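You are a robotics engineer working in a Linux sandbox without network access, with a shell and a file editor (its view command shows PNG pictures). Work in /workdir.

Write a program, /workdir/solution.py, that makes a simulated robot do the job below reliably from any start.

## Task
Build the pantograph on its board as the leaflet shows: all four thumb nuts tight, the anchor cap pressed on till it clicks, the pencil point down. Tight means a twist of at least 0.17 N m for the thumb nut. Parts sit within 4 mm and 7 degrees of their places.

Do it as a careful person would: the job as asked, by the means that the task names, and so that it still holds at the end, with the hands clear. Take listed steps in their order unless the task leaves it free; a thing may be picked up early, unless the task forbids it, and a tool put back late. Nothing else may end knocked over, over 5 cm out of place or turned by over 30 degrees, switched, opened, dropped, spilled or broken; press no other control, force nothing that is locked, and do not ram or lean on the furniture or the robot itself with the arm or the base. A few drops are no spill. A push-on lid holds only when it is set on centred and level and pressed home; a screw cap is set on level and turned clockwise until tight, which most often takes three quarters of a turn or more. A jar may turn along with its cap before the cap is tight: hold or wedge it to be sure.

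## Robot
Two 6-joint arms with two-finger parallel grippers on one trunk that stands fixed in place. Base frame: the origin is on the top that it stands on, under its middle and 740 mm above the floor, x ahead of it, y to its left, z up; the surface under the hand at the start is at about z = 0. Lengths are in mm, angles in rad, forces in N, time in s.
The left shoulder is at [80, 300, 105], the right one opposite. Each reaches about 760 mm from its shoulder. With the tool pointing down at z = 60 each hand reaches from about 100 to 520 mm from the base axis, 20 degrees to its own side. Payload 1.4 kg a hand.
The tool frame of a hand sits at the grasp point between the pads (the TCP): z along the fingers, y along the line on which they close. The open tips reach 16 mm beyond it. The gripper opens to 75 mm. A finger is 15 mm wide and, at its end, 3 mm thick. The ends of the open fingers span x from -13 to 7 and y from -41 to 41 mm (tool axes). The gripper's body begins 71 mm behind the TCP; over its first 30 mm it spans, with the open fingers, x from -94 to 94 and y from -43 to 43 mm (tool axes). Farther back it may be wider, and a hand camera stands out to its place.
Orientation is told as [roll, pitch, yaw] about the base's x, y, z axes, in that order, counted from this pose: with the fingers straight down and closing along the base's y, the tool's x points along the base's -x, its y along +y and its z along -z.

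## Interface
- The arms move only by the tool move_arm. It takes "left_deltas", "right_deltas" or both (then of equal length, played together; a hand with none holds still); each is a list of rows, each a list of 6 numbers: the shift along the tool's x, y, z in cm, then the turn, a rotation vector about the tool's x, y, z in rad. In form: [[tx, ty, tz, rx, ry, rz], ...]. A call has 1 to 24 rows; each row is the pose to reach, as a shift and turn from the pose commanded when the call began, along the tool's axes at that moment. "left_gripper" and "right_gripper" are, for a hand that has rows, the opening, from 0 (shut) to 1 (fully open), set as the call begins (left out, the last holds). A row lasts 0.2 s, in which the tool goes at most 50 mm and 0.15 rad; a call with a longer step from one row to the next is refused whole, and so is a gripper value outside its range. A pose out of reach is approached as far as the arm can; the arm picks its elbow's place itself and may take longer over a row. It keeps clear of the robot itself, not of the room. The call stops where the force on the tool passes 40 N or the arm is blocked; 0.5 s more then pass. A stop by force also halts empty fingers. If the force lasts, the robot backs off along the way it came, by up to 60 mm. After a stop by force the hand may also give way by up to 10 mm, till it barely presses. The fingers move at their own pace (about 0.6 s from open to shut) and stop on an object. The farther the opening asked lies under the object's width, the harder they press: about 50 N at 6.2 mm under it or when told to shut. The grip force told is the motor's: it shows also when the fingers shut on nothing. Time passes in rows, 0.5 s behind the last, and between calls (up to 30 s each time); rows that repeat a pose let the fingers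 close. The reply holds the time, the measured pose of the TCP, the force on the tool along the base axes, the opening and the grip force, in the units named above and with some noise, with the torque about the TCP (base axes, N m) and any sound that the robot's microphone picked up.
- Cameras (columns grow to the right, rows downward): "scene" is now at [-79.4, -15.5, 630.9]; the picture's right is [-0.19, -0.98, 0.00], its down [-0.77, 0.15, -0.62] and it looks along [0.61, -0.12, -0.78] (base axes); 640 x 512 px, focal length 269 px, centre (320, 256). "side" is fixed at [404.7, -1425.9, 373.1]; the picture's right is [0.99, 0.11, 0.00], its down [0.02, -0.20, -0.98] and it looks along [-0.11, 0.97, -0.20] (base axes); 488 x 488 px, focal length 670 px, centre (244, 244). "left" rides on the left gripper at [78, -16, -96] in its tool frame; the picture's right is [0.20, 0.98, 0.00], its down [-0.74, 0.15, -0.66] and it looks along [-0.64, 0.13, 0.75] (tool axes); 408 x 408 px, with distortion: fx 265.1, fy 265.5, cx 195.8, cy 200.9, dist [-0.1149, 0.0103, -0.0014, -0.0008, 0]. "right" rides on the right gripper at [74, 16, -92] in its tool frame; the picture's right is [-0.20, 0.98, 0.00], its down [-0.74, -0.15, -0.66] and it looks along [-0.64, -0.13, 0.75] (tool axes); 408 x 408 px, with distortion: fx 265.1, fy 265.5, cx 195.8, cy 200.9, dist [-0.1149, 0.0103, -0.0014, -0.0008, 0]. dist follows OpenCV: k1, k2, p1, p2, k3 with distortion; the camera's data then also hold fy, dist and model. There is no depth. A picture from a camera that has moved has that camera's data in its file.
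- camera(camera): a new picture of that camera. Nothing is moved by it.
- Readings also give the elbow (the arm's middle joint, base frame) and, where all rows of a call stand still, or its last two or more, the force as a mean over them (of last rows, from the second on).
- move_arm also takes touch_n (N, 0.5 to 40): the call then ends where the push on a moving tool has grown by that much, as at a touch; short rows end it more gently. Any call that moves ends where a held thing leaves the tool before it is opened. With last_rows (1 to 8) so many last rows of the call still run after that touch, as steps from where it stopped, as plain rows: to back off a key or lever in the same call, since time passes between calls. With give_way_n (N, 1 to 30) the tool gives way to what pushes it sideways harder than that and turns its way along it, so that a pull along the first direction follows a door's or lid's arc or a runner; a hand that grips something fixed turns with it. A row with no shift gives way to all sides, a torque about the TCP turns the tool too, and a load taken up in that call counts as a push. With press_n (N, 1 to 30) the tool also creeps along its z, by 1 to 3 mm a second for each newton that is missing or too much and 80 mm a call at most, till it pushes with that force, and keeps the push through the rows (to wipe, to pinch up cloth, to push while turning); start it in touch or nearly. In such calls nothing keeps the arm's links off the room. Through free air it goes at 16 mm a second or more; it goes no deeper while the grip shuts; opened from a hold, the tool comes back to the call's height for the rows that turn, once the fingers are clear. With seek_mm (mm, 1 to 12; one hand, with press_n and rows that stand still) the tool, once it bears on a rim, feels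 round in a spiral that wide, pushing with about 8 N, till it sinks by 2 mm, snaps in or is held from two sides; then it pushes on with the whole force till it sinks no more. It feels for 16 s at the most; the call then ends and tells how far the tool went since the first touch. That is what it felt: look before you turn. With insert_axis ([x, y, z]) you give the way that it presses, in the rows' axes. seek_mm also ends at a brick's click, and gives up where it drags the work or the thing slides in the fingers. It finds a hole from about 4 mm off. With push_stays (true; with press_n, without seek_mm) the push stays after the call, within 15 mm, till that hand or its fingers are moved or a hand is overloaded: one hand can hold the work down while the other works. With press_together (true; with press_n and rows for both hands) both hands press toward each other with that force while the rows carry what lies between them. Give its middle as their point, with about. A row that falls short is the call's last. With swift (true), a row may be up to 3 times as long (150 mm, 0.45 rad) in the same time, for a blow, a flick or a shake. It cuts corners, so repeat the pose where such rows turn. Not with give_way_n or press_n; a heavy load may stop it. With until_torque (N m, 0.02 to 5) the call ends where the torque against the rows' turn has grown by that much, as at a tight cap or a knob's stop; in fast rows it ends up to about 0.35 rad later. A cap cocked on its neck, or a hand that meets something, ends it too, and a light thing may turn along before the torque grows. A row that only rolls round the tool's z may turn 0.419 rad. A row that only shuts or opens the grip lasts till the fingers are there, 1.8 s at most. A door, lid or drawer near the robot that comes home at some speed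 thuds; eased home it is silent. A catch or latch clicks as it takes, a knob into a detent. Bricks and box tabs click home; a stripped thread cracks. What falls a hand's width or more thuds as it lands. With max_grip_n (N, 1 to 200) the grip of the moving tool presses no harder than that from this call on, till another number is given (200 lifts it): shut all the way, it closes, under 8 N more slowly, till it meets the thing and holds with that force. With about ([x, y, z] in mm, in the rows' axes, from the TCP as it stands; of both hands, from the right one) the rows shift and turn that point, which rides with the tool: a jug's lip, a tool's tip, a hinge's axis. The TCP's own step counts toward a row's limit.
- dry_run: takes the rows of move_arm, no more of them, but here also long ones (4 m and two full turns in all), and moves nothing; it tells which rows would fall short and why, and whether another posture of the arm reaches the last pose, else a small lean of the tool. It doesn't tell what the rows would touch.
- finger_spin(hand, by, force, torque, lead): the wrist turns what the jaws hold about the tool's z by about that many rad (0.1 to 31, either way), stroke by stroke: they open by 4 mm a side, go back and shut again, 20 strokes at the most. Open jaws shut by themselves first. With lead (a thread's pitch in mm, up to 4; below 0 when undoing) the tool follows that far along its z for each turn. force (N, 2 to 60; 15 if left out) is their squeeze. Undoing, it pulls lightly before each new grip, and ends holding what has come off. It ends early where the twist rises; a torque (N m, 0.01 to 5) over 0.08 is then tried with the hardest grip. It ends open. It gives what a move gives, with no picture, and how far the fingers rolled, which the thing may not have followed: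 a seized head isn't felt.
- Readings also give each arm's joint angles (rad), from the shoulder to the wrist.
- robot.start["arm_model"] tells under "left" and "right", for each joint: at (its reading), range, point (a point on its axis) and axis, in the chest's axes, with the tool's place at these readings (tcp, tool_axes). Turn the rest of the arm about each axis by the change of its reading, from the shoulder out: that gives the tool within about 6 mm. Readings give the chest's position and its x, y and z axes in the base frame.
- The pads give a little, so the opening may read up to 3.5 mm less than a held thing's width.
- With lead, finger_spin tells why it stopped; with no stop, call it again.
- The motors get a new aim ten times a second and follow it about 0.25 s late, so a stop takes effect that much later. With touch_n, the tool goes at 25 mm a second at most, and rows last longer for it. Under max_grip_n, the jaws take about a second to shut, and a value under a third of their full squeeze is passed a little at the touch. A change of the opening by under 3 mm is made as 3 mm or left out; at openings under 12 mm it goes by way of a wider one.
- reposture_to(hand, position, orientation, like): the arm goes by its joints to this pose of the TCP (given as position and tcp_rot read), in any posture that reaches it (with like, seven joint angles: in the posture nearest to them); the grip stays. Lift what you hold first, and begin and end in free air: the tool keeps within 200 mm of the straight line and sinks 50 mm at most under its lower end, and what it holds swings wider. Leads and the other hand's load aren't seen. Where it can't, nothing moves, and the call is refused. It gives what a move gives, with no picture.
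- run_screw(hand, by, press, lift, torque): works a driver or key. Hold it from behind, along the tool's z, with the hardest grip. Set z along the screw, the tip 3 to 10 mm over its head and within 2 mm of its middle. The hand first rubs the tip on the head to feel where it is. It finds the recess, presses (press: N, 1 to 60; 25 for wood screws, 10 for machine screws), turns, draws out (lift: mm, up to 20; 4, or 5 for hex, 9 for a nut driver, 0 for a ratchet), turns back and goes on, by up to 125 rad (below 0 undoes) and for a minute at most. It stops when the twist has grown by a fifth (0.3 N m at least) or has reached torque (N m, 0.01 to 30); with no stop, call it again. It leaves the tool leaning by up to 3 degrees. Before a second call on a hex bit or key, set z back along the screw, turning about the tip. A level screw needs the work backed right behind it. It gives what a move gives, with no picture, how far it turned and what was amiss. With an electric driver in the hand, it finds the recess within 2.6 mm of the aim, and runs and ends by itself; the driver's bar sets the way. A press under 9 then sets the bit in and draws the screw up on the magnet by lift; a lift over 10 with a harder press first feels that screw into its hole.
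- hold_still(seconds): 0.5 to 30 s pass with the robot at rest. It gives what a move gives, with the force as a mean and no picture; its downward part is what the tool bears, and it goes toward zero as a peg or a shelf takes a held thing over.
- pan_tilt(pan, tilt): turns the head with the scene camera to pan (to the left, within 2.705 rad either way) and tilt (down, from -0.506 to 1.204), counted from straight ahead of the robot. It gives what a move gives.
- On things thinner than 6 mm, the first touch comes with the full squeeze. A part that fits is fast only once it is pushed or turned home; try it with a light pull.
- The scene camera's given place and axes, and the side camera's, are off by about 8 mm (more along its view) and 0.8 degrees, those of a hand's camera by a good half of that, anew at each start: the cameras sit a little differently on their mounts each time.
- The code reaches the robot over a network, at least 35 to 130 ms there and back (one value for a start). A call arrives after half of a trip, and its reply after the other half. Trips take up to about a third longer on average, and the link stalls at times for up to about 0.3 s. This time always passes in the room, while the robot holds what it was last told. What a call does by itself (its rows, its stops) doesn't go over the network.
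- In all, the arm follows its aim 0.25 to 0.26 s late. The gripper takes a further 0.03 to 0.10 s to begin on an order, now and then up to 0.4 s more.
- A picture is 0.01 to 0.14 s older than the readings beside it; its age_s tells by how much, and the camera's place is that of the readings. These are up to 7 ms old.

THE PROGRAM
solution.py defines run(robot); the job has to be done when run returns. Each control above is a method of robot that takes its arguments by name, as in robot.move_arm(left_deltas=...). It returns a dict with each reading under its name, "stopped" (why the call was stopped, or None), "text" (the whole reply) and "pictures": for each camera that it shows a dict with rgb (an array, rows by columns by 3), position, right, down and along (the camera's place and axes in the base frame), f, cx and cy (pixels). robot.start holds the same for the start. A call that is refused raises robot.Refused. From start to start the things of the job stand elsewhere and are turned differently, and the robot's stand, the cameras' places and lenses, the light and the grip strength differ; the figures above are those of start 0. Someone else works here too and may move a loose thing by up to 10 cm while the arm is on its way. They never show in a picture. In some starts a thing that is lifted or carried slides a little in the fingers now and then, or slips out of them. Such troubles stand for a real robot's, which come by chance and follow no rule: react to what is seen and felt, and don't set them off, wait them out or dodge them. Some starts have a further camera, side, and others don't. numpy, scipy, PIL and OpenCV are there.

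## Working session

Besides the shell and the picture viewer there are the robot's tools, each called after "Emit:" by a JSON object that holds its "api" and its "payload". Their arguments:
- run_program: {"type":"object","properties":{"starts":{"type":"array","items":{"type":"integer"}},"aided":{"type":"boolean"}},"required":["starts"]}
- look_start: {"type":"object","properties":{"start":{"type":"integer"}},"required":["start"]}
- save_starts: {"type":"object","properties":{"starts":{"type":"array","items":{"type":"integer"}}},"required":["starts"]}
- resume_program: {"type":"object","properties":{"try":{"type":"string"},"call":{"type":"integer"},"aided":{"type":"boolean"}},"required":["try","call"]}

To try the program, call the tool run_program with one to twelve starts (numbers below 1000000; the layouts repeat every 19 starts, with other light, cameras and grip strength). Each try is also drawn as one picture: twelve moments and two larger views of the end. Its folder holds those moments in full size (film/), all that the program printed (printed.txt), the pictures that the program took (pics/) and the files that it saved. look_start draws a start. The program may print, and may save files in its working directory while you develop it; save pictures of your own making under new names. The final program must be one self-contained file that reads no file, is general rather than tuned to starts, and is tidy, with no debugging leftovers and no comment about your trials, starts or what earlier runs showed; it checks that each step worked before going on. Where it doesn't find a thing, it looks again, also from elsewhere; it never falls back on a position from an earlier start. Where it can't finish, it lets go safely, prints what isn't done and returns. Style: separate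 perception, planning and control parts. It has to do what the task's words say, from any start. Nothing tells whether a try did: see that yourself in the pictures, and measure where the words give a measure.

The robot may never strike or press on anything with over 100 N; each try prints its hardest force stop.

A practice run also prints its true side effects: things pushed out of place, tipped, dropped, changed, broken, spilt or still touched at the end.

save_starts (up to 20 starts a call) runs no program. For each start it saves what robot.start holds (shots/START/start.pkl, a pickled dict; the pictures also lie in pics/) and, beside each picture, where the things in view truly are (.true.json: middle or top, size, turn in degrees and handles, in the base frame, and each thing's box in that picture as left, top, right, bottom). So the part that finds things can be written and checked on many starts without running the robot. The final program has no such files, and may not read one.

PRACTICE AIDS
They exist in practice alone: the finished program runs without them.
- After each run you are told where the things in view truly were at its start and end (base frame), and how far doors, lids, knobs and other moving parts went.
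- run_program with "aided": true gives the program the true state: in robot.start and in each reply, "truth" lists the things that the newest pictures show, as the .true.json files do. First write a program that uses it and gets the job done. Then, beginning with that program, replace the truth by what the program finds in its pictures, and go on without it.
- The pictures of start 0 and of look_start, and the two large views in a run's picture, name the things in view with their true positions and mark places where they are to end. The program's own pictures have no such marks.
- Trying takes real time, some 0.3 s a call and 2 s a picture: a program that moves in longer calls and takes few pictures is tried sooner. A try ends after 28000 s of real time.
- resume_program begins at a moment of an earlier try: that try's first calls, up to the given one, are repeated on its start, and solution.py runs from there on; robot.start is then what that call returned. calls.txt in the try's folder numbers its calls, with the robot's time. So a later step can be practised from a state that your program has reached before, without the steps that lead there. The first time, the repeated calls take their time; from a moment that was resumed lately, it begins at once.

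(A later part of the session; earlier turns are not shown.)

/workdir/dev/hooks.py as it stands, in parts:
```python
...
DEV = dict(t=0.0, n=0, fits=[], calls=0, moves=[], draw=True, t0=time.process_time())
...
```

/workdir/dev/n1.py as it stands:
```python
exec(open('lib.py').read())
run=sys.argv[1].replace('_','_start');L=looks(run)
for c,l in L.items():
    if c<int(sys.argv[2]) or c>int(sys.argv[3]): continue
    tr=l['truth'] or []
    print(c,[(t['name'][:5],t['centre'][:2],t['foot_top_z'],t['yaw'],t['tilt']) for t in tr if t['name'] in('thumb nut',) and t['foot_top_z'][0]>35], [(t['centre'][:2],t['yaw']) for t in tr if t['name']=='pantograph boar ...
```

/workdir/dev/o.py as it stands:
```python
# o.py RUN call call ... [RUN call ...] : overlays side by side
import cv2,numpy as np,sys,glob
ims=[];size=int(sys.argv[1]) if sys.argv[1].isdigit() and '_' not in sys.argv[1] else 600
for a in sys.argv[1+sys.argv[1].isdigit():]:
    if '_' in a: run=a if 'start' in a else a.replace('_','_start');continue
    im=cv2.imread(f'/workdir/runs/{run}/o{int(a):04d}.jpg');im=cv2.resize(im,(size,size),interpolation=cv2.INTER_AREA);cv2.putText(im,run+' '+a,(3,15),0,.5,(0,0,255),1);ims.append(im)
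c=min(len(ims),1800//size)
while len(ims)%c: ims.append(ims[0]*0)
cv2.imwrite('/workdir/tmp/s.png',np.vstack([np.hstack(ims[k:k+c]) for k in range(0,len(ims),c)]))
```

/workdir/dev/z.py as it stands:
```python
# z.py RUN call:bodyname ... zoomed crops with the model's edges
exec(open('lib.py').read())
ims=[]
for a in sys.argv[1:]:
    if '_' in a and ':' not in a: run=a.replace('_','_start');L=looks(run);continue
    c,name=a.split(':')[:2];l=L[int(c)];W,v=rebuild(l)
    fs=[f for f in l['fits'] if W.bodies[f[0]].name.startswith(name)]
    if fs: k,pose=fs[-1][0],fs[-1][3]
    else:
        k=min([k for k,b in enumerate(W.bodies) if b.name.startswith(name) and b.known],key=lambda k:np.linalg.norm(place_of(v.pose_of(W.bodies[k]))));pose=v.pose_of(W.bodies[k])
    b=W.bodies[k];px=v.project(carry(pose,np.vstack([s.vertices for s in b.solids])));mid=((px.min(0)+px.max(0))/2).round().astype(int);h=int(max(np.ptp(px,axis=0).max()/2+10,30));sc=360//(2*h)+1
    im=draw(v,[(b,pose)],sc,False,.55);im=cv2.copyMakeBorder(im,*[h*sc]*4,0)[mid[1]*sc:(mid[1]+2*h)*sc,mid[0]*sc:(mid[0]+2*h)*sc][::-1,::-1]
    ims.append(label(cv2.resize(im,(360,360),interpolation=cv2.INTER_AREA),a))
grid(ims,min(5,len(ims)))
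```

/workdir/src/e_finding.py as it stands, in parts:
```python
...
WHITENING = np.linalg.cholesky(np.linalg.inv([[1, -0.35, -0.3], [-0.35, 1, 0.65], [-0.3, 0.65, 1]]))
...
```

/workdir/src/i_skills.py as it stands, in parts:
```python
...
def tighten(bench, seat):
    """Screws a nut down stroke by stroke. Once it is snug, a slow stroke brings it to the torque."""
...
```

Emit:
{"api": "run_program", "payload": {"starts": [0,1,3,5,12,17], "aided": true}}

```text
start 0: the program ran to its end; ended at 2325 s after 1264 calls; force stops 0; side effects: none; picture: runs/032_start0/film.png
truly, at the start (base frame, mm): pantograph board middle [283.0, -66.0, 23.0], turned -91.0 degrees; pivot middle [316.0, -304.0, 34.0], turned -92.0 degrees; pivot middle [241.0, -516.0, 21.0], turned 125.0 degrees; pivot middle [430.0, -395.0, 21.0], turned 118.0 degrees; tracer pivot middle [310.0, -472.0, 34.0], turned -92.0 degrees; plain long bar middle [411.0, 268.0, 30.0], turned -93.0 degrees; socket bar middle [355.0, 271.0, 37.0], turned -93.0 degrees; short bar middle [299.0, 273.0, 30.0], turned -93.0 degrees; short bar middle [243.0, 276.0, 30.0], turned -93.0 degrees; thick pencil middle [383.0, -419.0, 44.0], turned -92.0 degrees; thumb nut middle [216.0, -283.0, 25.0], turned -111.0 degrees; thumb nut middle [436.0, -316.0, 7.0], turned 166.0 degrees; thumb nut middle [363.0, -542.0, 7.0], turned 155.0 degrees; thumb nut middle [391.0, -468.0, 25.0], turned -6.0 degrees; anchor cap middle [280.0, -427.0, 27.0], turned -166.0 degrees; bar board middle [327.0, 272.0, 13.0], turned -93.0 degrees
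truly, at the end (base frame, mm): pantograph board middle [282.0, -66.0, 23.0], turned -91.0 degrees; pivot middle [355.0, -67.0, 32.0], turned -37.0 degrees; pivot middle [287.0, -134.0, 32.0], turned -157.0 degrees; pivot middle [288.0, 1.0, 32.0], turned -156.0 degrees; tracer pivot middle [220.0, -66.0, 32.0], turned 23.0 degrees; plain long bar middle [288.0, 0.0, 33.0], turned -45.0 degrees; socket bar middle [287.0, -134.0, 48.0], turned -136.0 degrees; short bar middle [254.0, -33.0, 41.0], turned -135.0 degrees; short bar middle [254.0, -100.0, 33.0], turned -46.0 degrees; thick pencil middle [219.0, -200.0, 60.0], turned -83.0 degrees; thumb nut middle [355.0, -67.0, 52.0], turned 52.0 degrees; thumb nut middle [220.0, -66.0, 52.0], turned -49.0 degrees; thumb nut middle [287.0, -134.0, 52.0], turned 102.0 degrees; thumb nut middle [288.0, 1.0, 52.0], turned 133.0 degrees; anchor cap middle [222.0, 69.0, 46.0], turned -44.0 degrees; blue drape middle [315.0, 513.0, 18.0], its own corners [[281.0, 526.0, 1.0], [216.0, 453.0, 19.0], [374.0, 501.0, 1.0], [335.0, 597.0, 1.0]], 28% lying open
108 DONE the pivot in the left pocket 0
160 DONE the pivot in the top pocket 0
211 DONE the pivot in the right pocket 0
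263 DONE the pivot in the tracer pocket 0
329 DONE the plain long bar from the anchor to the top place 0
385 DONE the short bar from the tracer to the right place 0
450 DONE the socket bar from the top to the pencil place 0
494 DONE the short bar from the left to the tracer place 0
880 PROBE Tz 0.34 lag -43 turned -2.0
883 DONE the thumb nut on the left pivot 0
952 SETBACK the thumb nut on the top pivot the thumb nut is no longer where it was
1324 PROBE Tz 0.38 lag -48 turned -1.7
1328 DONE the thumb nut on the top pivot 1
1818 PROBE Tz 0.35 lag -42 turned -2.1
1822 DONE the thumb nut on the right pivot 0
1838 SETBACK the thumb nut on the tracer pivot the thumb nut is no longer where it was
2203 PROBE Tz 0.3 lag -45 turned -1.8
2206 DONE the thumb nut on the tracer pivot 1
2262 DONE the anchor cap 0
2319 DONE the pencil in its socket 0

start 1: the program ran to its end; ended at 2507 s after 1398 calls; force stops 0; side effects: none; picture: runs/032_start1/film.png
truly, at the start (base frame, mm): pantograph board middle [308.0, 78.0, 23.0], turned -85.0 degrees; pivot middle [205.0, -164.0, 21.0], turned 120.0 degrees; pivot middle [330.0, -207.0, 34.0], turned -90.0 degrees; pivot middle [449.0, -206.0, 21.0], turned 113.0 degrees; tracer pivot middle [360.0, -371.0, 21.0], turned -146.0 degrees; plain long bar middle [358.0, 426.0, 30.0], turned -81.0 degrees; socket bar middle [303.0, 418.0, 37.0], turned -81.0 degrees; short bar middle [247.0, 409.0, 30.0], turned -81.0 degrees; short bar middle [192.0, 401.0, 30.0], turned -81.0 degrees; thick pencil middle [401.0, -264.0, 44.0], turned -90.0 degrees; thumb nut middle [363.0, -169.0, 25.0], turned -20.0 degrees; thumb nut middle [255.0, -207.0, 25.0], turned -90.0 degrees; thumb nut middle [294.0, -297.0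, 25.0], turned 95.0 degrees; thumb nut middle [414.0, -362.0, 12.0], turned -179.0 degrees; anchor cap middle [208.0, -361.0, 9.0], turned -47.0 degrees; bar board middle [275.0, 413.0, 13.0], turned -81.0 degrees
truly, at the end (base frame, mm): pantograph board middle [267.0, 61.0, 23.0], turned -36.0 degrees; pivot middle [222.0, 34.0, 42.0], turned 47.0 degrees; pivot middle [189.0, -53.0, 22.0], turned -72.0 degrees; pivot middle [133.0, 68.0, 42.0], turned -11.0 degrees; tracer pivot middle [219.0, 17.0, 29.0], turned -109.0 degrees; plain long bar middle [134.0, 68.0, 43.0], turned 159.0 degrees; socket bar middle [188.0, -56.0, 38.0], turned -111.0 degrees; short bar middle [145.0, -36.0, 23.0], turned 159.0 degrees; short bar middle [117.0, 23.0, 41.0], turned 69.0 degrees; thick pencil middle [403.0, -269.0, 44.0], turned -88.0 degrees; thumb nut middle [188.0, -57.0, 42.0], turned 96.0 degrees; thumb nut middle [132.0, 64.0, 62.0], turned -79.0 degrees; thumb nut middle [221.0, 30.0, 62.0], turned 170.0 degrees; thumb nut middle [155.0, 125.0, 27.0], turned 7.0 degrees; anchor cap middle [207.0, -363.0, 9.0], turned -55.0 degrees; blue drape middle [315.0, 663.0, 18.0], its own corners [[281.0, 676.0, 1.0], [216.0, 603.0, 19.0], [374.0, 651.0, 1.0], [335.0, 747.0, 1.0]], 28% lying open
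155 SETBACK the pivot in the left pocket the black pivot does not go in
251 DONE the pivot in the left pocket 1
334 DONE the pivot in the top pocket 0
389 DONE the pivot in the right pocket 0
439 DONE the pivot in the tracer pocket 0
503 DONE the plain long bar from the anchor to the top place 0
557 DONE the short bar from the tracer to the right place 0
608 DONE the socket bar from the top to the pencil place 0
668 DONE the short bar from the left to the tracer place 0
780 SETBACK the thumb nut on the left pivot the thumb nut is not in its place
1213 PROBE Tz 0.33 lag -43 turned -1.9
1216 DONE the thumb nut on the left pivot 1
1650 PROBE Tz 0.44 lag -54 turned -1.5
1654 DONE the thumb nut on the top pivot 0
1934 SETBACK the thumb nut on the right pivot a thumb nut is not tight
2038 SETBACK the thumb nut on the right pivot the grip has missed
2107 PROBE Tz 0.3 lag -41 turned -2.3
2111 DONE the thumb nut on the right pivot 2
2351 PROBE Tz 0.34 lag -50 turned -1.7
2355 SETBACK the thumb nut on the tracer pivot a thumb nut is not tight
2380 PROBE Tz 0.32 lag -46 turned -1.9
2384 SETBACK the thumb nut on the tracer pivot a thumb nut is not tight
2411 PROBE Tz 0.32 lag -50 turned -1.7
2414 SETBACK the thumb nut on the tracer pivot a thumb nut is not tight
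2446 PROBE Tz 0.3 lag -46 turned -2.0
2450 SETBACK the thumb nut on the tracer pivot a thumb nut is not tight
2478 PROBE Tz 0.25 lag -45 turned -2.0
2481 SETBACK the thumb nut on the tracer pivot a thumb nut is not tight
2498 SETBACK the thumb nut on the tracer pivot the grip has missed
Stopped: the grip has missed.
Not done: the thumb nut on the tracer pivot.
Not done: the anchor cap.
Not done: the pencil in its socket.

start 3: the program ran to its end; ended at 2421 s after 1306 calls; force stops 0; side effects: none; picture: runs/032_start3/film.png
truly, at the start (base frame, mm): pantograph board middle [280.0, 183.0, 23.0], turned -87.0 degrees; pivot middle [304.0, -69.0, 34.0], turned -96.0 degrees; pivot middle [409.0, -215.0, 21.0], turned 145.0 degrees; pivot middle [293.0, -180.0, 34.0], turned -96.0 degrees; tracer pivot middle [287.0, -236.0, 34.0], turned -96.0 degrees; plain long bar middle [369.0, 540.0, 30.0], turned -87.0 degrees; socket bar middle [313.0, 537.0, 37.0], turned -87.0 degrees; short bar middle [257.0, 533.0, 30.0], turned -87.0 degrees; short bar middle [202.0, 530.0, 30.0], turned -87.0 degrees; thick pencil middle [363.0, -188.0, 44.0], turned -96.0 degrees; thumb nut middle [238.0, -41.0, 25.0], turned 129.0 degrees; thumb nut middle [253.0, -167.0, 25.0], turned -90.0 degrees; thumb nut middle [349.0, -274.0, 25.0], turned -152.0 degrees; thumb nut middle [202.0, -273.0, 11.0], turned 179.0 degrees; anchor cap middle [250.0, -281.0, 9.0], turned 56.0 degrees; leaflet middle [546.0, 186.0, 133.0], turned -86.0 degrees
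truly, at the end (base frame, mm): pantograph board middle [280.0, 183.0, 23.0], turned -87.0 degrees; pivot middle [352.0, 187.0, 32.0], turned 27.0 degrees; pivot middle [288.0, 116.0, 32.0], turned 86.0 degrees; pivot middle [282.0, 250.0, 32.0], turned 27.0 degrees; tracer pivot middle [218.0, 180.0, 32.0], turned -93.0 degrees; plain long bar middle [282.0, 250.0, 33.0], turned 138.0 degrees; socket bar middle [288.0, 116.0, 48.0], turned -132.0 degrees; short bar middle [250.0, 215.0, 41.0], turned -132.0 degrees; short bar middle [253.0, 149.0, 33.0], turned 137.0 degrees; thick pencil middle [224.0, 46.0, 60.0], turned -17.0 degrees; thumb nut middle [288.0, 116.0, 52.0], turned -157.0 degrees; thumb nut middle [282.0, 250.0, 52.0], turned -93.0 degrees; thumb nut middle [352.0, 187.0, 52.0], turned 19.0 degrees; thumb nut middle [218.0, 180.0, 52.0], turned -120.0 degrees; anchor cap middle [211.0, 314.0, 46.0], turned -101.0 degrees; bar board middle [285.0, 535.0, 13.0], turned -87.0 degrees
131 DONE the pivot in the left pocket 0
184 DONE the pivot in the top pocket 0
249 DONE the pivot in the right pocket 0
295 DONE the pivot in the tracer pocket 0
361 DONE the plain long bar from the anchor to the top place 0
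411 DONE the short bar from the tracer to the right place 0
453 DONE the socket bar from the top to the pencil place 0
499 DONE the short bar from the left to the tracer place 0
866 PROBE Tz 0.37 lag -43 turned -1.9
869 DONE the thumb nut on the left pivot 0
1267 PROBE Tz 0.34 lag -49 turned -1.7
1270 DONE the thumb nut on the top pivot 0
1608 PROBE Tz 0.39 lag -48 turned -1.7
1611 DONE the thumb nut on the right pivot 0
1628 SETBACK the thumb nut on the tracer pivot no way to take the thumb nut to its place
1646 SETBACK the thumb nut on the tracer pivot no way to take the thumb nut to its place
1665 SETBACK the thumb nut on the tracer pivot no way to take the thumb nut to its place
1727 SETBACK the thumb nut on the tracer pivot the grip has missed
2192 PROBE Tz 0.35 lag -41 turned -1.9
2195 DONE the thumb nut on the tracer pivot 4
2346 DONE the anchor cap 0
2412 DONE the pencil in its socket 0

start 5: the program crashed; ended at 2510 s after 1391 calls; force stops 0; side effects: pg pencil is still touched; picture: runs/032_start5/film.png
truly, at the start (base frame, mm): pantograph board middle [376.0, 142.0, 23.0], turned -91.0 degrees; pivot middle [380.0, -101.0, 34.0], turned -90.0 degrees; pivot middle [497.0, -220.0, 21.0], turned -39.0 degrees; pivot middle [339.0, -315.0, 21.0], turned 30.0 degrees; tracer pivot middle [380.0, -269.0, 34.0], turned -90.0 degrees; plain long bar middle [420.0, 475.0, 30.0], turned -92.0 degrees; socket bar middle [364.0, 477.0, 37.0], turned -92.0 degrees; short bar middle [308.0, 479.0, 30.0], turned -92.0 degrees; short bar middle [252.0, 480.0, 30.0], turned -92.0 degrees; thick pencil middle [451.0, -214.0, 44.0], turned -90.0 degrees; thumb nut middle [283.0, -89.0, 25.0], turned -32.0 degrees; thumb nut middle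 [388.0, -179.0, 25.0], turned -95.0 degrees; thumb nut middle [443.0, -90.0, 25.0], turned -146.0 degrees; thumb nut middle [483.0, -273.0, 25.0], turned -147.0 degrees; anchor cap middle [317.0, -205.0, 27.0], turned 39.0 degrees; bar board middle [336.0, 478.0, 13.0], turned -92.0 degrees
truly, at the end (base frame, mm): pantograph board middle [376.0, 142.0, 23.0], turned -91.0 degrees; pivot middle [448.0, 141.0, 32.0], turned -97.0 degrees; pivot middle [380.0, 75.0, 32.0], turned -157.0 degrees; pivot middle [382.0, 209.0, 32.0], turned 143.0 degrees; tracer pivot middle [314.0, 143.0, 32.0], turned -97.0 degrees; plain long bar middle [382.0, 209.0, 33.0], turned 134.0 degrees; socket bar middle [380.0, 75.0, 48.0], turned -136.0 degrees; short bar middle [348.0, 176.0, 41.0], turned -136.0 degrees; short bar middle [347.0, 109.0, 33.0], turned 134.0 degrees; thick pencil middle [314.0, 13.0, 129.0], turned -123.0 degrees; thumb nut middle [382.0, 209.0, 52.0], turned 161.0 degrees; thumb nut middle [448.0, 141.0, 52.0], turned 53.0 degrees; thumb nut middle [314.0, 143.0, 52.0], turned 114.0 degrees; thumb nut middle [380.0, 75.0, 52.0], turned -102.0 degrees; anchor cap middle [316.0, 278.0, 46.0], turned -174.0 degrees; pivot board middle [375.0, -185.0, 20.0], turned -90.0 degrees
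163 DONE the pivot in the left pocket 0
241 DONE the pivot in the top pocket 0
333 DONE the pivot in the right pocket 0
391 DONE the pivot in the tracer pocket 0
463 DONE the plain long bar from the anchor to the top place 0
525 DONE the short bar from the tracer to the right place 0
572 DONE the socket bar from the top to the pencil place 0
622 DONE the short bar from the left to the tracer place 0
1006 PROBE Tz 0.43 lag -53 turned -1.5
1010 DONE the thumb nut on the left pivot 0
1454 PROBE Tz 0.32 lag -42 turned -2.2
1457 DONE the thumb nut on the top pivot 0
1867 PROBE Tz 0.39 lag -49 turned -1.7
1871 DONE the thumb nut on the right pivot 0
2276 PROBE Tz 0.26 lag -43 turned -2.0
2279 DONE the thumb nut on the tracer pivot 0
2410 DONE the anchor cap 0
2508 SETBACK the pencil in its socket the pencil could not be lined up
Traceback (most recent call last):
  File "solution.py", line 2205, in run
    work(bench, steps)
    ~~~~^^^^^^^^^^^^^^
  File "solution.py", line 2188, in work
    carry_out(bench, seat, attempt)
    ~~~~~~~~~^^^^^^^^^^^^^^^^^^^^^^
  File "solution.py", line 2149, in carry_out
    transfer = fetch(bench, seat, attempt)
  File "solution.py", line 2135, in fetch
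    part = parts[attempt // 2 % len(parts)]
                 ~~~~~~~~~~~~~^~~~~~~~~~~~
ZeroDivisionError: integer modulo by zero

start 12: the program ran to its end; ended at 1464 s after 847 calls; force stops 0; side effects: none; picture: runs/032_start12/film.png
truly, at the start (base frame, mm): pantograph board middle [346.0, -67.0, 23.0], turned -90.0 degrees; pivot middle [356.0, -306.0, 34.0], turned -94.0 degrees; pivot middle [280.0, -520.0, 21.0], turned -69.0 degrees; pivot middle [348.0, -418.0, 34.0], turned -94.0 degrees; tracer pivot middle [345.0, -474.0, 34.0], turned -94.0 degrees; plain long bar middle [427.0, 270.0, 30.0], turned -80.0 degrees; socket bar middle [372.0, 261.0, 37.0], turned -80.0 degrees; short bar middle [317.0, 251.0, 30.0], turned -80.0 degrees; short bar middle [262.0, 242.0, 30.0], turned -80.0 degrees; thick pencil middle [419.0, -423.0, 44.0], turned -94.0 degrees; thumb nut middle [233.0, -303.0, 12.0], turned -92.0 degrees; thumb nut middle [457.0, -513.0, 11.0], turned -68.0 degrees; thumb nut middle [250.0, -414.0, 25.0], turned 46.0 degrees; thumb nut middle [296.0, -475.0, 25.0], turned -70.0 degrees; anchor cap middle [394.0, -347.0, 27.0], turned 99.0 degrees; bar board middle [344.0, 256.0, 13.0], turned -80.0 degrees
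truly, at the end (base frame, mm): pantograph board middle [346.0, -67.0, 23.0], turned -90.0 degrees; pivot middle [352.0, -135.0, 32.0], turned -90.0 degrees; pivot middle [351.0, 0.0, 32.0], turned -36.0 degrees; pivot middle [418.0, -67.0, 32.0], turned -94.0 degrees; tracer pivot middle [284.0, -68.0, 32.0], turned -31.0 degrees; plain long bar middle [351.0, 0.0, 33.0], turned -44.0 degrees; socket bar middle [352.0, -135.0, 48.0], turned -134.0 degrees; short bar middle [318.0, -102.0, 33.0], turned -45.0 degrees; short bar middle [318.0, -34.0, 41.0], turned -134.0 degrees; thick pencil middle [417.0, -423.0, 44.0], turned -94.0 degrees; thumb nut middle [233.0, -303.0, 12.0], turned -92.0 degrees; thumb nut middle [457.0, -513.0, 11.0], turned -68.0 degrees; thumb nut middle [418.0, -67.0, 52.0], turned 144.0 degrees; thumb nut middle [351.0, 0.0, 52.0], turned 83.0 degrees; anchor cap middle [394.0, -347.0, 27.0], turned 99.0 degrees; blue drape middle [365.0, 513.0, 18.0], its own corners [[331.0, 526.0, 1.0], [266.0, 453.0, 19.0], [424.0, 501.0, 1.0], [385.0, 597.0, 1.0]], 28% lying open
99 DONE the pivot in the left pocket 0
154 DONE the pivot in the top pocket 0
196 DONE the pivot in the right pocket 0
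239 DONE the pivot in the tracer pocket 0
305 DONE the plain long bar from the anchor to the top place 0
356 DONE the short bar from the tracer to the right place 0
471 DONE the socket bar from the top to the pencil place 0
529 DONE the short bar from the left to the tracer place 0
929 PROBE Tz 0.39 lag -50 turned -1.7
932 DONE the thumb nut on the left pivot 0
1347 PROBE Tz 0.42 lag -57 turned -1.2
1350 DONE the thumb nut on the top pivot 0
1365 SETBACK the thumb nut on the right pivot no way to take the thumb nut to its place
1384 SETBACK the thumb nut on the right pivot no way to take the thumb nut to its place
1399 SETBACK the thumb nut on the right pivot no way to take the thumb nut to its place
1412 SETBACK the thumb nut on the right pivot no way to take the thumb nut to its place
1432 SETBACK the thumb nut on the right pivot no way to take the thumb nut to its place
1452 SETBACK the thumb nut on the right pivot no way to take the thumb nut to its place
Stopped: no way to take the thumb nut to its place.
Not done: the thumb nut on the right pivot.
Not done: the thumb nut on the tracer pivot.
Not done: the anchor cap.
Not done: the pencil in its socket.

start 17: the program ran to its end; ended at 1203 s after 762 calls; force stops 0; side effects: none; picture: runs/032_start17/film.png
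truly, at the start (base frame, mm): pantograph board middle [384.0, -16.0, 23.0], turned -90.0 degrees; pivot middle [241.0, -250.0, 21.0], turned 88.0 degrees; pivot middle [492.0, -278.0, 21.0], turned -157.0 degrees; pivot middle [366.0, -349.0, 34.0], turned -90.0 degrees; tracer pivot middle [366.0, -405.0, 34.0], turned -90.0 degrees; plain long bar middle [431.0, 339.0, 30.0], turned -73.0 degrees; socket bar middle [377.0, 322.0, 37.0], turned -73.0 degrees; short bar middle [324.0, 306.0, 30.0], turned -73.0 degrees; short bar middle [270.0, 290.0, 30.0], turned -73.0 degrees; thick pencil middle [437.0, -349.0, 44.0], turned -90.0 degrees; thumb nut middle [382.0, -231.0, 25.0], turned 75.0 degrees; thumb nut middle [280.0, -465.0, 7.0], turned -43.0 degrees; thumb nut middle [492.0, -393.0, 7.0], turned 83.0 degrees; thumb nut middle [376.0, -290.0, 25.0], turned -55.0 degrees; anchor cap middle [486.0, -244.0, 9.0], turned 96.0 degrees; bar board middle [350.0, 314.0, 13.0], turned -73.0 degrees
truly, at the end (base frame, mm): pantograph board middle [384.0, -16.0, 23.0], turned -90.0 degrees; pivot middle [389.0, -83.0, 32.0], turned 90.0 degrees; pivot middle [87.0, -142.0, 11.0], turned 85.0 degrees; pivot middle [246.0, 8.0, 8.0], turned 98.0 degrees; tracer pivot middle [322.0, -16.0, 32.0], turned -30.0 degrees; plain long bar middle [84.0, -144.0, 11.0], turned -51.0 degrees; socket bar middle [389.0, -83.0, 48.0], turned -137.0 degrees; short bar middle [94.0, -192.0, 11.0], turned 115.0 degrees; short bar middle [356.0, -49.0, 33.0], turned -45.0 degrees; thick pencil middle [436.0, -350.0, 44.0], turned -90.0 degrees; thumb nut middle [384.0, 43.0, 27.0], turned -11.0 degrees; thumb nut middle [384.0, 43.0, 41.0], turned 33.0 degrees; thumb nut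 middle [492.0, -393.0, 7.0], turned 83.0 degrees; thumb nut middle [64.0, -155.0, 12.0], turned 125.0 degrees; anchor cap middle [486.0, -244.0, 9.0], turned 96.0 degrees; blue drape middle [365.0, 563.0, 18.0], its own corners [[331.0, 576.0, 1.0], [266.0, 503.0, 19.0], [424.0, 551.0, 1.0], [385.0, 647.0, 1.0]], 28% lying open
102 DONE the pivot in the left pocket 0
167 DONE the pivot in the top pocket 0
221 DONE the pivot in the right pocket 0
266 DONE the pivot in the tracer pocket 0
334 DONE the plain long bar from the anchor to the top place 0
386 DONE the short bar from the tracer to the right place 0
424 SETBACK the socket bar from the top to the pencil place the left arm was stopped: stopped in row 5 (left hand): the held thing left the tool; the commanded pose is now the measured one
581 DONE the socket bar from the top to the pencil place 1
639 DONE the short bar from the left to the tracer place 0
735 SETBACK the thumb nut on the left pivot the thumb nut could not be lined up
885 SETBACK the thumb nut on the left pivot the grip has missed
1002 SETBACK the thumb nut on the left pivot the thumb nut is not in its place
1060 SETBACK the thumb nut on the left pivot the grip has missed
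1177 SETBACK the thumb nut on the left pivot the thumb nut is not in its place
1189 SETBACK the thumb nut on the left pivot no way to take the thumb nut to its place
Stopped: no way to take the thumb nut to its place.
Not done: the thumb nut on the left pivot.
Not done: the thumb nut on the top pivot.
Not done: the thumb nut on the right pivot.
Not done: the thumb nut on the tracer pivot.
Not done: the anchor cap.
Not done: the pencil in its socket.
```

```bash
cd /workdir/dev
./lg 032_1 1654 1940 'look|line up' 190
```

```text
1669.1 c896 guesses 12 False 0.86 S0 z18 [((0.72), 0.88)] | 0.82 u15 z18 [((0.75), 0.89)] | 0.82 u55 z18 [((0.75), 0.88)] | 0.82 u52 z17 [((0.75), 0.88)]
1675.0 c898 guesses 12 False 0.87 S0 z17 [((0.72), 0.88), ((0.75), 0.89)] | 0.84 S180 z20 [((0.66), 0.84), ((0.75), 0.87)] | 0.82 u3 z16 [((0.75), 0.89), ((0.74), 0.89)] | 0.81 u5 z16 [((0.7
1675.0 c898 ADOPTED thumb nut true-est [ 0.5 -1. ] low 18.0/18.0 tilt 0/0
1675.0 c898 PLAN thumb nut cost 2.1 take 0.3 direct 2.1 right final grip [ 0. 0. 19.] lean -0 q [ 0.42 0.43 0.08 -0.51 0.01 0.06] [ 0.99 0.54 -0.21 -0.34 0.01 1.49]
1688.4 c908 before grip true-est [ 0. -0.3] low 18.0/17.6 tilt 0/0
1690.9 c910 gripped 23.9 55.7
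1690.9 c910 in hand [ 0.32 -0.07 0.74 -2.77 18.5 4.73]
1693.1 c912 grip check [-0.56 0.03 -0.02 -0.26 -7.55 0.16] true-est [-0. -0.5] low 33.0/33.0 tilt 1/0
1700.2 c915 grip check [-0.06 0.03 0.06 -0.18 -3.38 -0.08] true-est [-0. 0.2] low 75.0/73.8 tilt 0/1
1717.0 c931 sunk [-0.07 -0.23 4.09 9.49 11.11 0. ] true-est [ 0.1 -0. ] low 50.0/49.7 tilt 2/1
1724.4 c933 twist 175 of 210 0.14 False T [-0.09, -0.02, 0.09] F [4.6, 3.4, 3.6] 23.9
1727.5 c936 SEATED thumb nut [-0.26 0.42 6.14 -5.45 -8.59 0. ] true-est [ 1.3 -1.3] low 50.0/51.8 tilt 0/1
1727.5 c936 CHECKPOINT 936 cpu 118
1727.5 c936 STROKE right 195.0 [ 0.99 0.55 -0.26 -0.31 0.01 1.39]
1752.9 c951 gripped 23.2 56.1
1761.8 c953 twist 176 of 195 0.14 False T [-0.03, -0.03, 0.1] F [4.5, 3.2, 4.3] 23.2
1762.8 c955 nut [ 0.8 0.33 3.51 -9.03 4.89 0. ] true-est [ 0.3 -0.6] low 50.0/49.2 tilt 0/1
1782.5 c966 gripped 22.3 56.1
1790.6 c968 twist 176 of 195 0.14 False T [-0.11, -0.03, 0.12] F [4.9, 3.3, 4.0] 22.3
1791.7 c970 nut [ 0.87 0.37 2.98 -6.93 2.57 -0. ] true-est [ 0.3 -0.6] low 49.0/48.7 tilt 0/0
1807.2 c978 gripped 23.2 55.8
1814.9 c980 twist 176 of 195 0.14 False T [-0.09, -0.04, 0.1] F [4.3, 3.1, 4.4] 23.2
1816.0 c982 nut [ 0.82 0.19 2.43 -2.61 -1.2 0. ] true-est [ 0.5 -0.5] low 49.0/48.2 tilt 0/0
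1831.6 c990 gripped 23.2 55.6
1838.5 c992 twist 176 of 195 0.14 False T [-0.1, -0.05, 0.1] F [4.5, 3.2, 4.4] 23.2
1839.6 c994 nut [ 0.86 0.32 2.06 3.97 -2.03 0. ] true-est [ 0.4 -0.5] low 48.0/47.9 tilt 0/0
1858.1 c1004 gripped 23.6 55.8
1866.2 c1006 twist 176 of 195 0.14 False T [-0.11, -0.01, 0.07] F [4.9, 3.6, 3.5] 23.6
1867.2 c1008 nut [ 0.93 0.42 1.49 0.82 -7.83 0. ] true-est [ 0.3 -0.6] low 48.0/47.3 tilt 0/0
1883.9 c1016 gripped 23.6 56.0
1892.0 c1018 twist 176 of 195 0.14 False T [-0.01, -0.02, 0.1] F [3.7, 1.8, 2.7] 23.6
1893.0 c1020 nut [ 0.89 0.6 1.1 3.46 -9.28 -0. ] true-est [ 0.3 -0.8] low 48.0/46.9 tilt 0/1
1912.6 c1031 gripped 22.9 56.3
1921.2 c1033 twist 176 of 195 0.14 False T [-0.09, -0.07, 0.1] F [5.8, 4.9, 4.0] 22.9
1922.2 c1035 nut [ 0.89 0.6 1.1 3.44 -9.28 -0. ] true-est [ 0.3 -0.5] low 47.0/46.9 tilt 0/1
1934.3 c1041 SETBACK the thumb nut on the right pivot a thumb nut is not tight
1937.9 c1043 STROKE right 195.0 [ 0.98 0.57 -0.28 -0.31 0.01 1.4 ]
```

```bash
cd /workdir/dev; ./lg 032_1 1860 2180 'line up' 250 | grep -v gripped | awk '!/look/ || NR%2==0' | head -70; python z.py 032_1 1020:thumb 1035:thumb
```

```text
1866.2 c1006 twist 176 of 195 0.14 False T [-0.11, -0.01, 0.07] F [4.9, 3.6, 3.5] 23.6
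1867.2 c1008 look 1008 r: board 63 q0.94 d0.3/2; pivot_board 16 q0.85 d0.2/1; plain_long_bar 22 q0.96 d0.5/1; short_bar 36 q0.97 d0.2/1; socket_bar 92 q0.82 d0.3/1; thumb_nut 43 q0.84 d0.2/2; thumb_nut 51 q0.81 d0.4/5
1867.2 c1008 nut [ 0.93 0.42 1.49 0.82 -7.83 0. ] true-est [ 0.3 -0.6] low 48.0/47.3 tilt 0/0
1877.2 c1011 look 1011 r: board 95 q0.97 d0.3/1; short_bar 32 q0.97 d0.2/0; socket_bar 85 q0.89 d0.2/1; short_bar 21 q0.59 d0.1/0; thumb_nut 52 q0.57 d0.1/2; thumb_nut 47 q0.75 d0.5/5
1892.0 c1018 twist 176 of 195 0.14 False T [-0.01, -0.02, 0.1] F [3.7, 1.8, 2.7] 23.6
1893.0 c1020 look 1020 r: board 62 q0.95 d0.6/2; pivot_board 16 q0.81 d0.3/1; plain_long_bar 18 q0.95 d0.5/1; short_bar 35 q0.97 d0.1/2; socket_bar 91 q0.84 d0.3/1; thumb_nut 37 q0.79 d0.2/1; thumb_nut 52 q0.83 d0.3/4
1893.0 c1020 nut [ 0.89 0.6 1.1 3.46 -9.28 -0. ] true-est [ 0.3 -0.8] low 48.0/46.9 tilt 0/1
1902.1 c1023 look 1023 r: !board 92 q0.03 d0.6/1; !board 340 q0.04 d1.1/2; !board 304 q0.04 d11.1/23; !short_bar 18 q0.21 d0.4/1; !socket_bar 85 q0.02 d1.1/3; !short_bar 22 q0.13 d1.1/2; !thumb_nut 52 q0.00 d0.0/0; !thumb_nut 52 q0.09 d0.4/1
1921.2 c1033 twist 176 of 195 0.14 False T [-0.09, -0.07, 0.1] F [5.8, 4.9, 4.0] 22.9
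1922.2 c1035 look 1035 r: !board 57 q0.07 d2.1/8; !board 296 q0.05 d0.8/4; !board 275 q0.05 d14.4/13; pivot_board 15 q0.65 d0.5/1; pivot_board 15 q0.65 d0.5/1; pivot_board 15 q0.80 d3.0/16; !plain_long_bar 26 q0.15 d0.7/3; !short_bar 36 q0.05 d0.2/1;
1922.2 c1035 nut [ 0.89 0.6 1.1 3.44 -9.28 -0. ] true-est [ 0.3 -0.5] low 47.0/46.9 tilt 0/1
1929.5 c1039 look 1039 r: !board 106 q0.06 d1.2/5; !board 435 q0.06 d0.4/1; !board 426 q0.09 d9.0/36; pivot_board 16 q0.66 d0.5/1; pivot_board 16 q0.66 d0.5/1; pivot_board 15 q0.94 d11.4/6; !short_bar 41 q0.12 d1.5/1; !socket_bar 89 q0.04 d1.6/1; !sh
1934.3 c1041 SETBACK the thumb nut on the right pivot a thumb nut is not tight
1937.9 c1043 STROKE right 195.0 [ 0.98 0.57 -0.28 -0.31 0.01 1.4 ]
1942.0 c1045 look 1045 r: !board 118 q0.03 d1.9/5; !board 406 q0.11 d3.6/10; !board 401 q0.12 d2.0/60; !short_bar 20 q0.11 d0.6/1; !socket_bar 100 q0.03 d1.4/2; !short_bar 23 q0.04 d0.5/1; !thumb_nut 51 q0.00 d0.0/0; thumb_nut 52 q0.79 d4.6/8
1958.2 c1054 twist 176 of 195 0.14 False T [-0.09, -0.04, 0.11] F [4.7, 4.0, 4.0] 23.2
1959.3 c1056 nut [ 1.04 2.83 0.44 5.87 -7.16 0. ] true-est [-0.4 -2.6] low 47.0/46.2 tilt 0/1
1987.7 c1069 twist 176 of 195 0.14 False T [-0.07, -0.01, 0.1] F [5.7, 3.0, 4.3] 23.6
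1988.7 c1071 nut [ 1. 2.94 -0.01 3.98 -6.5 0. ] true-est [-0.4 -2.7] low 46.0/45.8 tilt 0/0
2014.9 c1082 twist 176 of 195 0.14 False T [-0.1, 0.03, 0.05] F [5.6, 4.2, 4.5] 23.9
2016.0 c1084 nut [ 1. 2.91 -0.71 3.91 -5.54 0. ] true-est [-0.4 -2.7] low 46.0/45.1 tilt 0/0
2037.8 c1096 SETBACK the thumb nut on the right pivot the grip has missed
2040.9 c1098 STROKE right 195.0 [ 0.99 0.6 -0.31 -0.3 0.01 1.4 ]
2044.9 c1101 look 1101 r: !board 108 q0.05 d1.6/2; !board 383 q0.04 d0.8/3; !board 390 q0.15 d4.7/15; !short_bar 19 q0.00 d0.0/0; !socket_bar 89 q0.06 d1.2/6; !short_bar 25 q0.12 d0.8/2; !thumb_nut 51 q0.00 d0.0/0; !thumb_nut 52 q0.11 d0.6/1
2064.4 c1111 twist 175 of 195 0.14 False T [-0.1, -0.02, 0.11] F [4.6, 5.4, 3.3] 23.6
2065.5 c1113 nut [ -0.04 4.07 -0.84 0.7 -10.63 -0. ] true-est [ 1.9 -3.8] low 45.0/44.9 tilt 0/1
2088.3 c1122 STOPPED joints allow a turn about the tool's z of: [1.92, -2.094]
2088.3 c1122 twist 94 of 195 0.14 True T [0.08, 0.0, -0.15] F [-0.5, 0.1, -0.7] 23.6
2090.4 c1125 look 1125 r: !board 80 q0.02 d2.1/8; !board 384 q0.12 d1.4/18; !board 393 q0.12 d3.1/75; !plain_long_bar 20 q0.14 d1.1/3; !short_bar 42 q0.09 d0.4/3; !socket_bar 62 q0.06 d0.8/14; !short_bar 45 q0.13 d1.4/10; !thumb_nut 50 q0.00 d0.0/0; 
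2090.4 c1125 nut [ -0.27 4.09 -1.29 2.02 -12.65 -0. ] true-est [ 3.1 -3.7] low 45.0/44.5 tilt 0/1
2096.2 c1127 look 1127 r: !board 84 q0.07 d2.7/9; !board 327 q0.15 d1.9/6; !board 330 q0.16 d2.9/23; !short_bar 23 q0.21 d2.2/4; !socket_bar 74 q0.05 d0.3/8; !short_bar 27 q0.36 d1.9/6; !thumb_nut 51 q0.00 d0.0/0; thumb_nut 51 q0.71 d1.7/3
2104.5 c1133 STOPPED joints allow a turn about the tool's z of: [3.491, -0.698]
2104.5 c1133 twist 3 of 195 0.035 True T [0.14, -0.04, -0.14] F [2.5, 2.8, 1.5] 23.6
2107.0 c1135 PROBE Tz 0.3 lag -41 turned -2.3
2108.1 c1137 look 1137 r: !board 86 q0.02 d3.2/7; !board 322 q0.16 d1.7/15; !board 324 q0.16 d1.7/17; !short_bar 18 q0.21 d3.0/11; !socket_bar 77 q0.09 d0.2/0; !short_bar 27 q0.29 d4.9/21; !thumb_nut 50 q0.00 d0.0/0; thumb_nut 52 q0.75 d0.8/10
2108.1 c1137 nut [ 0.02 4.18 -2.15 8.19 -7.1 0. ] true-est [ 2.8 -3.8] low 45.0/43.6 tilt 0/1
2110.9 c1138 DONE the thumb nut on the right pivot 2
2110.9 c1138 CHECKPOINT 1138 cpu 134
2119.9 c1142 MOVED pivot board [ 7.16 -0.61 -0.57 -6.4 1.9 29.17]
2119.9 c1142 guesses 12 False 0.82 S90 z0 [((0.66), 0.86)] | 0.80 u86 z-1 [((0.68), 0.92)] | 0.77 S90 z-0 [((0.5), 0.92)] | 0.75 S90 z-0 [((0.54), 0.85)]
2127.0 c1144 guesses 12 False 0.88 S90 z2 [((0.66), 0.86), ((0.96), 0.8)] | 0.86 S90 z-0 [((0.54), 0.85), ((0.96), 0.86)] | 0.85 S90 z1 [((0.5), 0.92), ((0.89), 0.83)] | 0.84 u89 z2 [((0.68), 0.92), ((0.96), 0.8)]
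2127.0 c1144 ADOPTED thumb nut true-est [-1.4 -0.6] low -5.0/-0.0 tilt 90/90
2127.0 c1144 PLAN thumb nut cost 17.5 take 6.0 direct 22.7 right relay grip [-8.9 0. 17.66] lean -54 q [-0.53 0.8 -0.2 -0.23 0.51 -0.86] [ 1.36 0.16 0.57 -1.38 -0.03 -0.02]
2134.6 c1148 look 1148 r: pivot_board 18 q0.95 d0.5/1; thumb_nut 28 q0.80 d0.5/3
2141.3 c1154 look 1154 r: pivot_board 19 q0.95 d0.1/2; !thumb_nut 44 q0.28 d1.2/4
2141.3 c1154 before grip true-est [-1.2 -1.4] low -5.0/0.3 tilt 90/90
2143.8 c1156 in hand [ 0.75 0.89 -1. -3.23 2.02 0.33]
2145.6 c1158 grip check [ 0.17 -0.1 1.61 -4.05 0.01 2.64] true-est [-1. 0.6] low 11.0/15.7 tilt 90/90
2159.0 c1162 grip check [ 0.22 0.13 -0.09 4.6 -8.76 -2.95] true-est [ -5. 148.4] low 34.0/35.7 tilt 16/16
2174.4 c1170 set down true-est [ 80. 133.8] low 45.0/18.2 tilt 0/11
2177.6 c1172 CHECKPOINT 1172 cpu 142
```

```bash
cd /workdir/dev; python n1.py 032_1 1005 1140 | sed 's/(.thumb., //g' | cut -c1-260 | head -24; python o.py 600 032_1 1020 1023 1035
```

```text
1008 [[319.0, 11.0], [48.0, 62.0], 138.0, 0), [307.0, 145.0], [45.0, 59.0], -99.0, 0), [380.0, 84.0], [45.0, 59.0], 157.0, 0)] [([308.0, 78.0], -85.0)]
1011 [[319.0, 11.0], [48.0, 62.0], 139.0, 0), [307.0, 145.0], [45.0, 59.0], -99.0, 0), [380.0, 84.0], [45.0, 59.0], 157.0, 0)] [([308.0, 78.0], -85.0)]
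1020 [[319.0, 11.0], [48.0, 62.0], -36.0, 0), [307.0, 145.0], [45.0, 59.0], -99.0, 0), [380.0, 84.0], [45.0, 59.0], 157.0, 0)] [([308.0, 78.0], -85.0)]
1023 [[324.0, 17.0], [47.0, 62.0], -15.0, 1), [269.0, 140.0], [45.0, 59.0], -79.0, 0), [358.0, 107.0], [45.0, 59.0], 176.0, 0)] [([292.0, 77.0], -65.0)]
1035 [[325.0, 18.0], [47.0, 61.0], 169.0, 0), [269.0, 140.0], [45.0, 59.0], -79.0, 0), [358.0, 107.0], [45.0, 59.0], 176.0, 0)] [([292.0, 77.0], -65.0)]
1039 [[325.0, 18.0], [47.0, 61.0], 170.0, 0), [269.0, 140.0], [45.0, 59.0], -79.0, 0), [358.0, 107.0], [45.0, 59.0], 176.0, 0)] [([292.0, 77.0], -65.0)]
1041 [[325.0, 18.0], [47.0, 61.0], 170.0, 0), [269.0, 140.0], [45.0, 59.0], -79.0, 0), [358.0, 107.0], [45.0, 59.0], 176.0, 0)] [([292.0, 77.0], -65.0)]
1045 [[325.0, 18.0], [47.0, 61.0], 170.0, 0), [269.0, 140.0], [45.0, 59.0], -79.0, 0), [358.0, 107.0], [45.0, 59.0], 176.0, 0)] [([292.0, 77.0], -65.0)]
1048 [[325.0, 18.0], [47.0, 61.0], 170.0, 0), [269.0, 140.0], [45.0, 59.0], -79.0, 0), [358.0, 107.0], [45.0, 59.0], 176.0, 0)] [([292.0, 77.0], -65.0)]
1056 [[325.0, 18.0], [47.0, 61.0], -5.0, 0), [269.0, 140.0], [45.0, 59.0], -79.0, 0), [358.0, 107.0], [45.0, 59.0], 176.0, 0)] [([292.0, 77.0], -65.0)]
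1059 [[325.0, 18.0], [47.0, 61.0], -5.0, 0), [269.0, 140.0], [45.0, 59.0], -79.0, 0), [358.0, 107.0], [45.0, 59.0], 176.0, 0)] [([292.0, 77.0], -65.0)]
1071 [[325.0, 18.0], [46.0, 60.0], -180.0, 0), [269.0, 140.0], [45.0, 59.0], -79.0, 0), [358.0, 107.0], [45.0, 59.0], 176.0, 0)] [([292.0, 77.0], -65.0)]
1074 [[325.0, 18.0], [46.0, 60.0], -179.0, 0), [269.0, 140.0], [45.0, 59.0], -79.0, 0), [358.0, 107.0], [45.0, 59.0], 176.0, 0)] [([292.0, 77.0], -65.0)]
1084 [[325.0, 18.0], [46.0, 60.0], 7.0, 0), [269.0, 140.0], [45.0, 59.0], -79.0, 0), [358.0, 107.0], [45.0, 59.0], 176.0, 0)] [([292.0, 77.0], -65.0)]
1087 [[323.0, 22.0], [46.0, 60.0], 22.0, 0), [237.0, 125.0], [45.0, 59.0], -64.0, 0), [332.0, 117.0], [45.0, 59.0], -168.0, 0)] [([276.0, 71.0], -50.0)]
1101 [[324.0, 25.0], [46.0, 60.0], 39.0, 0), [215.0, 105.0], [45.0, 59.0], -50.0, 0), [309.0, 119.0], [45.0, 59.0], -154.0, 0)] [([266.0, 61.0], -36.0)]
1104 [[324.0, 25.0], [46.0, 60.0], 39.0, 0), [215.0, 105.0], [45.0, 59.0], -50.0, 0), [309.0, 119.0], [45.0, 59.0], -154.0, 0)] [([266.0, 61.0], -36.0)]
1113 [[323.0, 25.0], [45.0, 59.0], -136.0, 0), [215.0, 105.0], [45.0, 59.0], -50.0, 0), [309.0, 119.0], [45.0, 59.0], -154.0, 0)] [([266.0, 61.0], -36.0)]
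1116 [[324.0, 25.0], [45.0, 59.0], -135.0, 0), [215.0, 105.0], [45.0, 59.0], -50.0, 0), [309.0, 119.0], [45.0, 59.0], -154.0, 0)] [([266.0, 61.0], -36.0)]
1125 [[324.0, 25.0], [45.0, 59.0], 131.0, 0), [215.0, 105.0], [45.0, 59.0], -50.0, 0), [309.0, 119.0], [45.0, 59.0], -154.0, 0)] [([266.0, 61.0], -36.0)]
1127 [[324.0, 25.0], [45.0, 59.0], 131.0, 0), [215.0, 105.0], [45.0, 59.0], -50.0, 0), [309.0, 119.0], [45.0, 59.0], -154.0, 0)] [([266.0, 61.0], -36.0)]
1137 [[324.0, 25.0], [45.0, 59.0], 125.0, 0), [215.0, 105.0], [45.0, 59.0], -50.0, 0), [309.0, 119.0], [45.0, 59.0], -154.0, 0)] [([266.0, 61.0], -36.0)]
```

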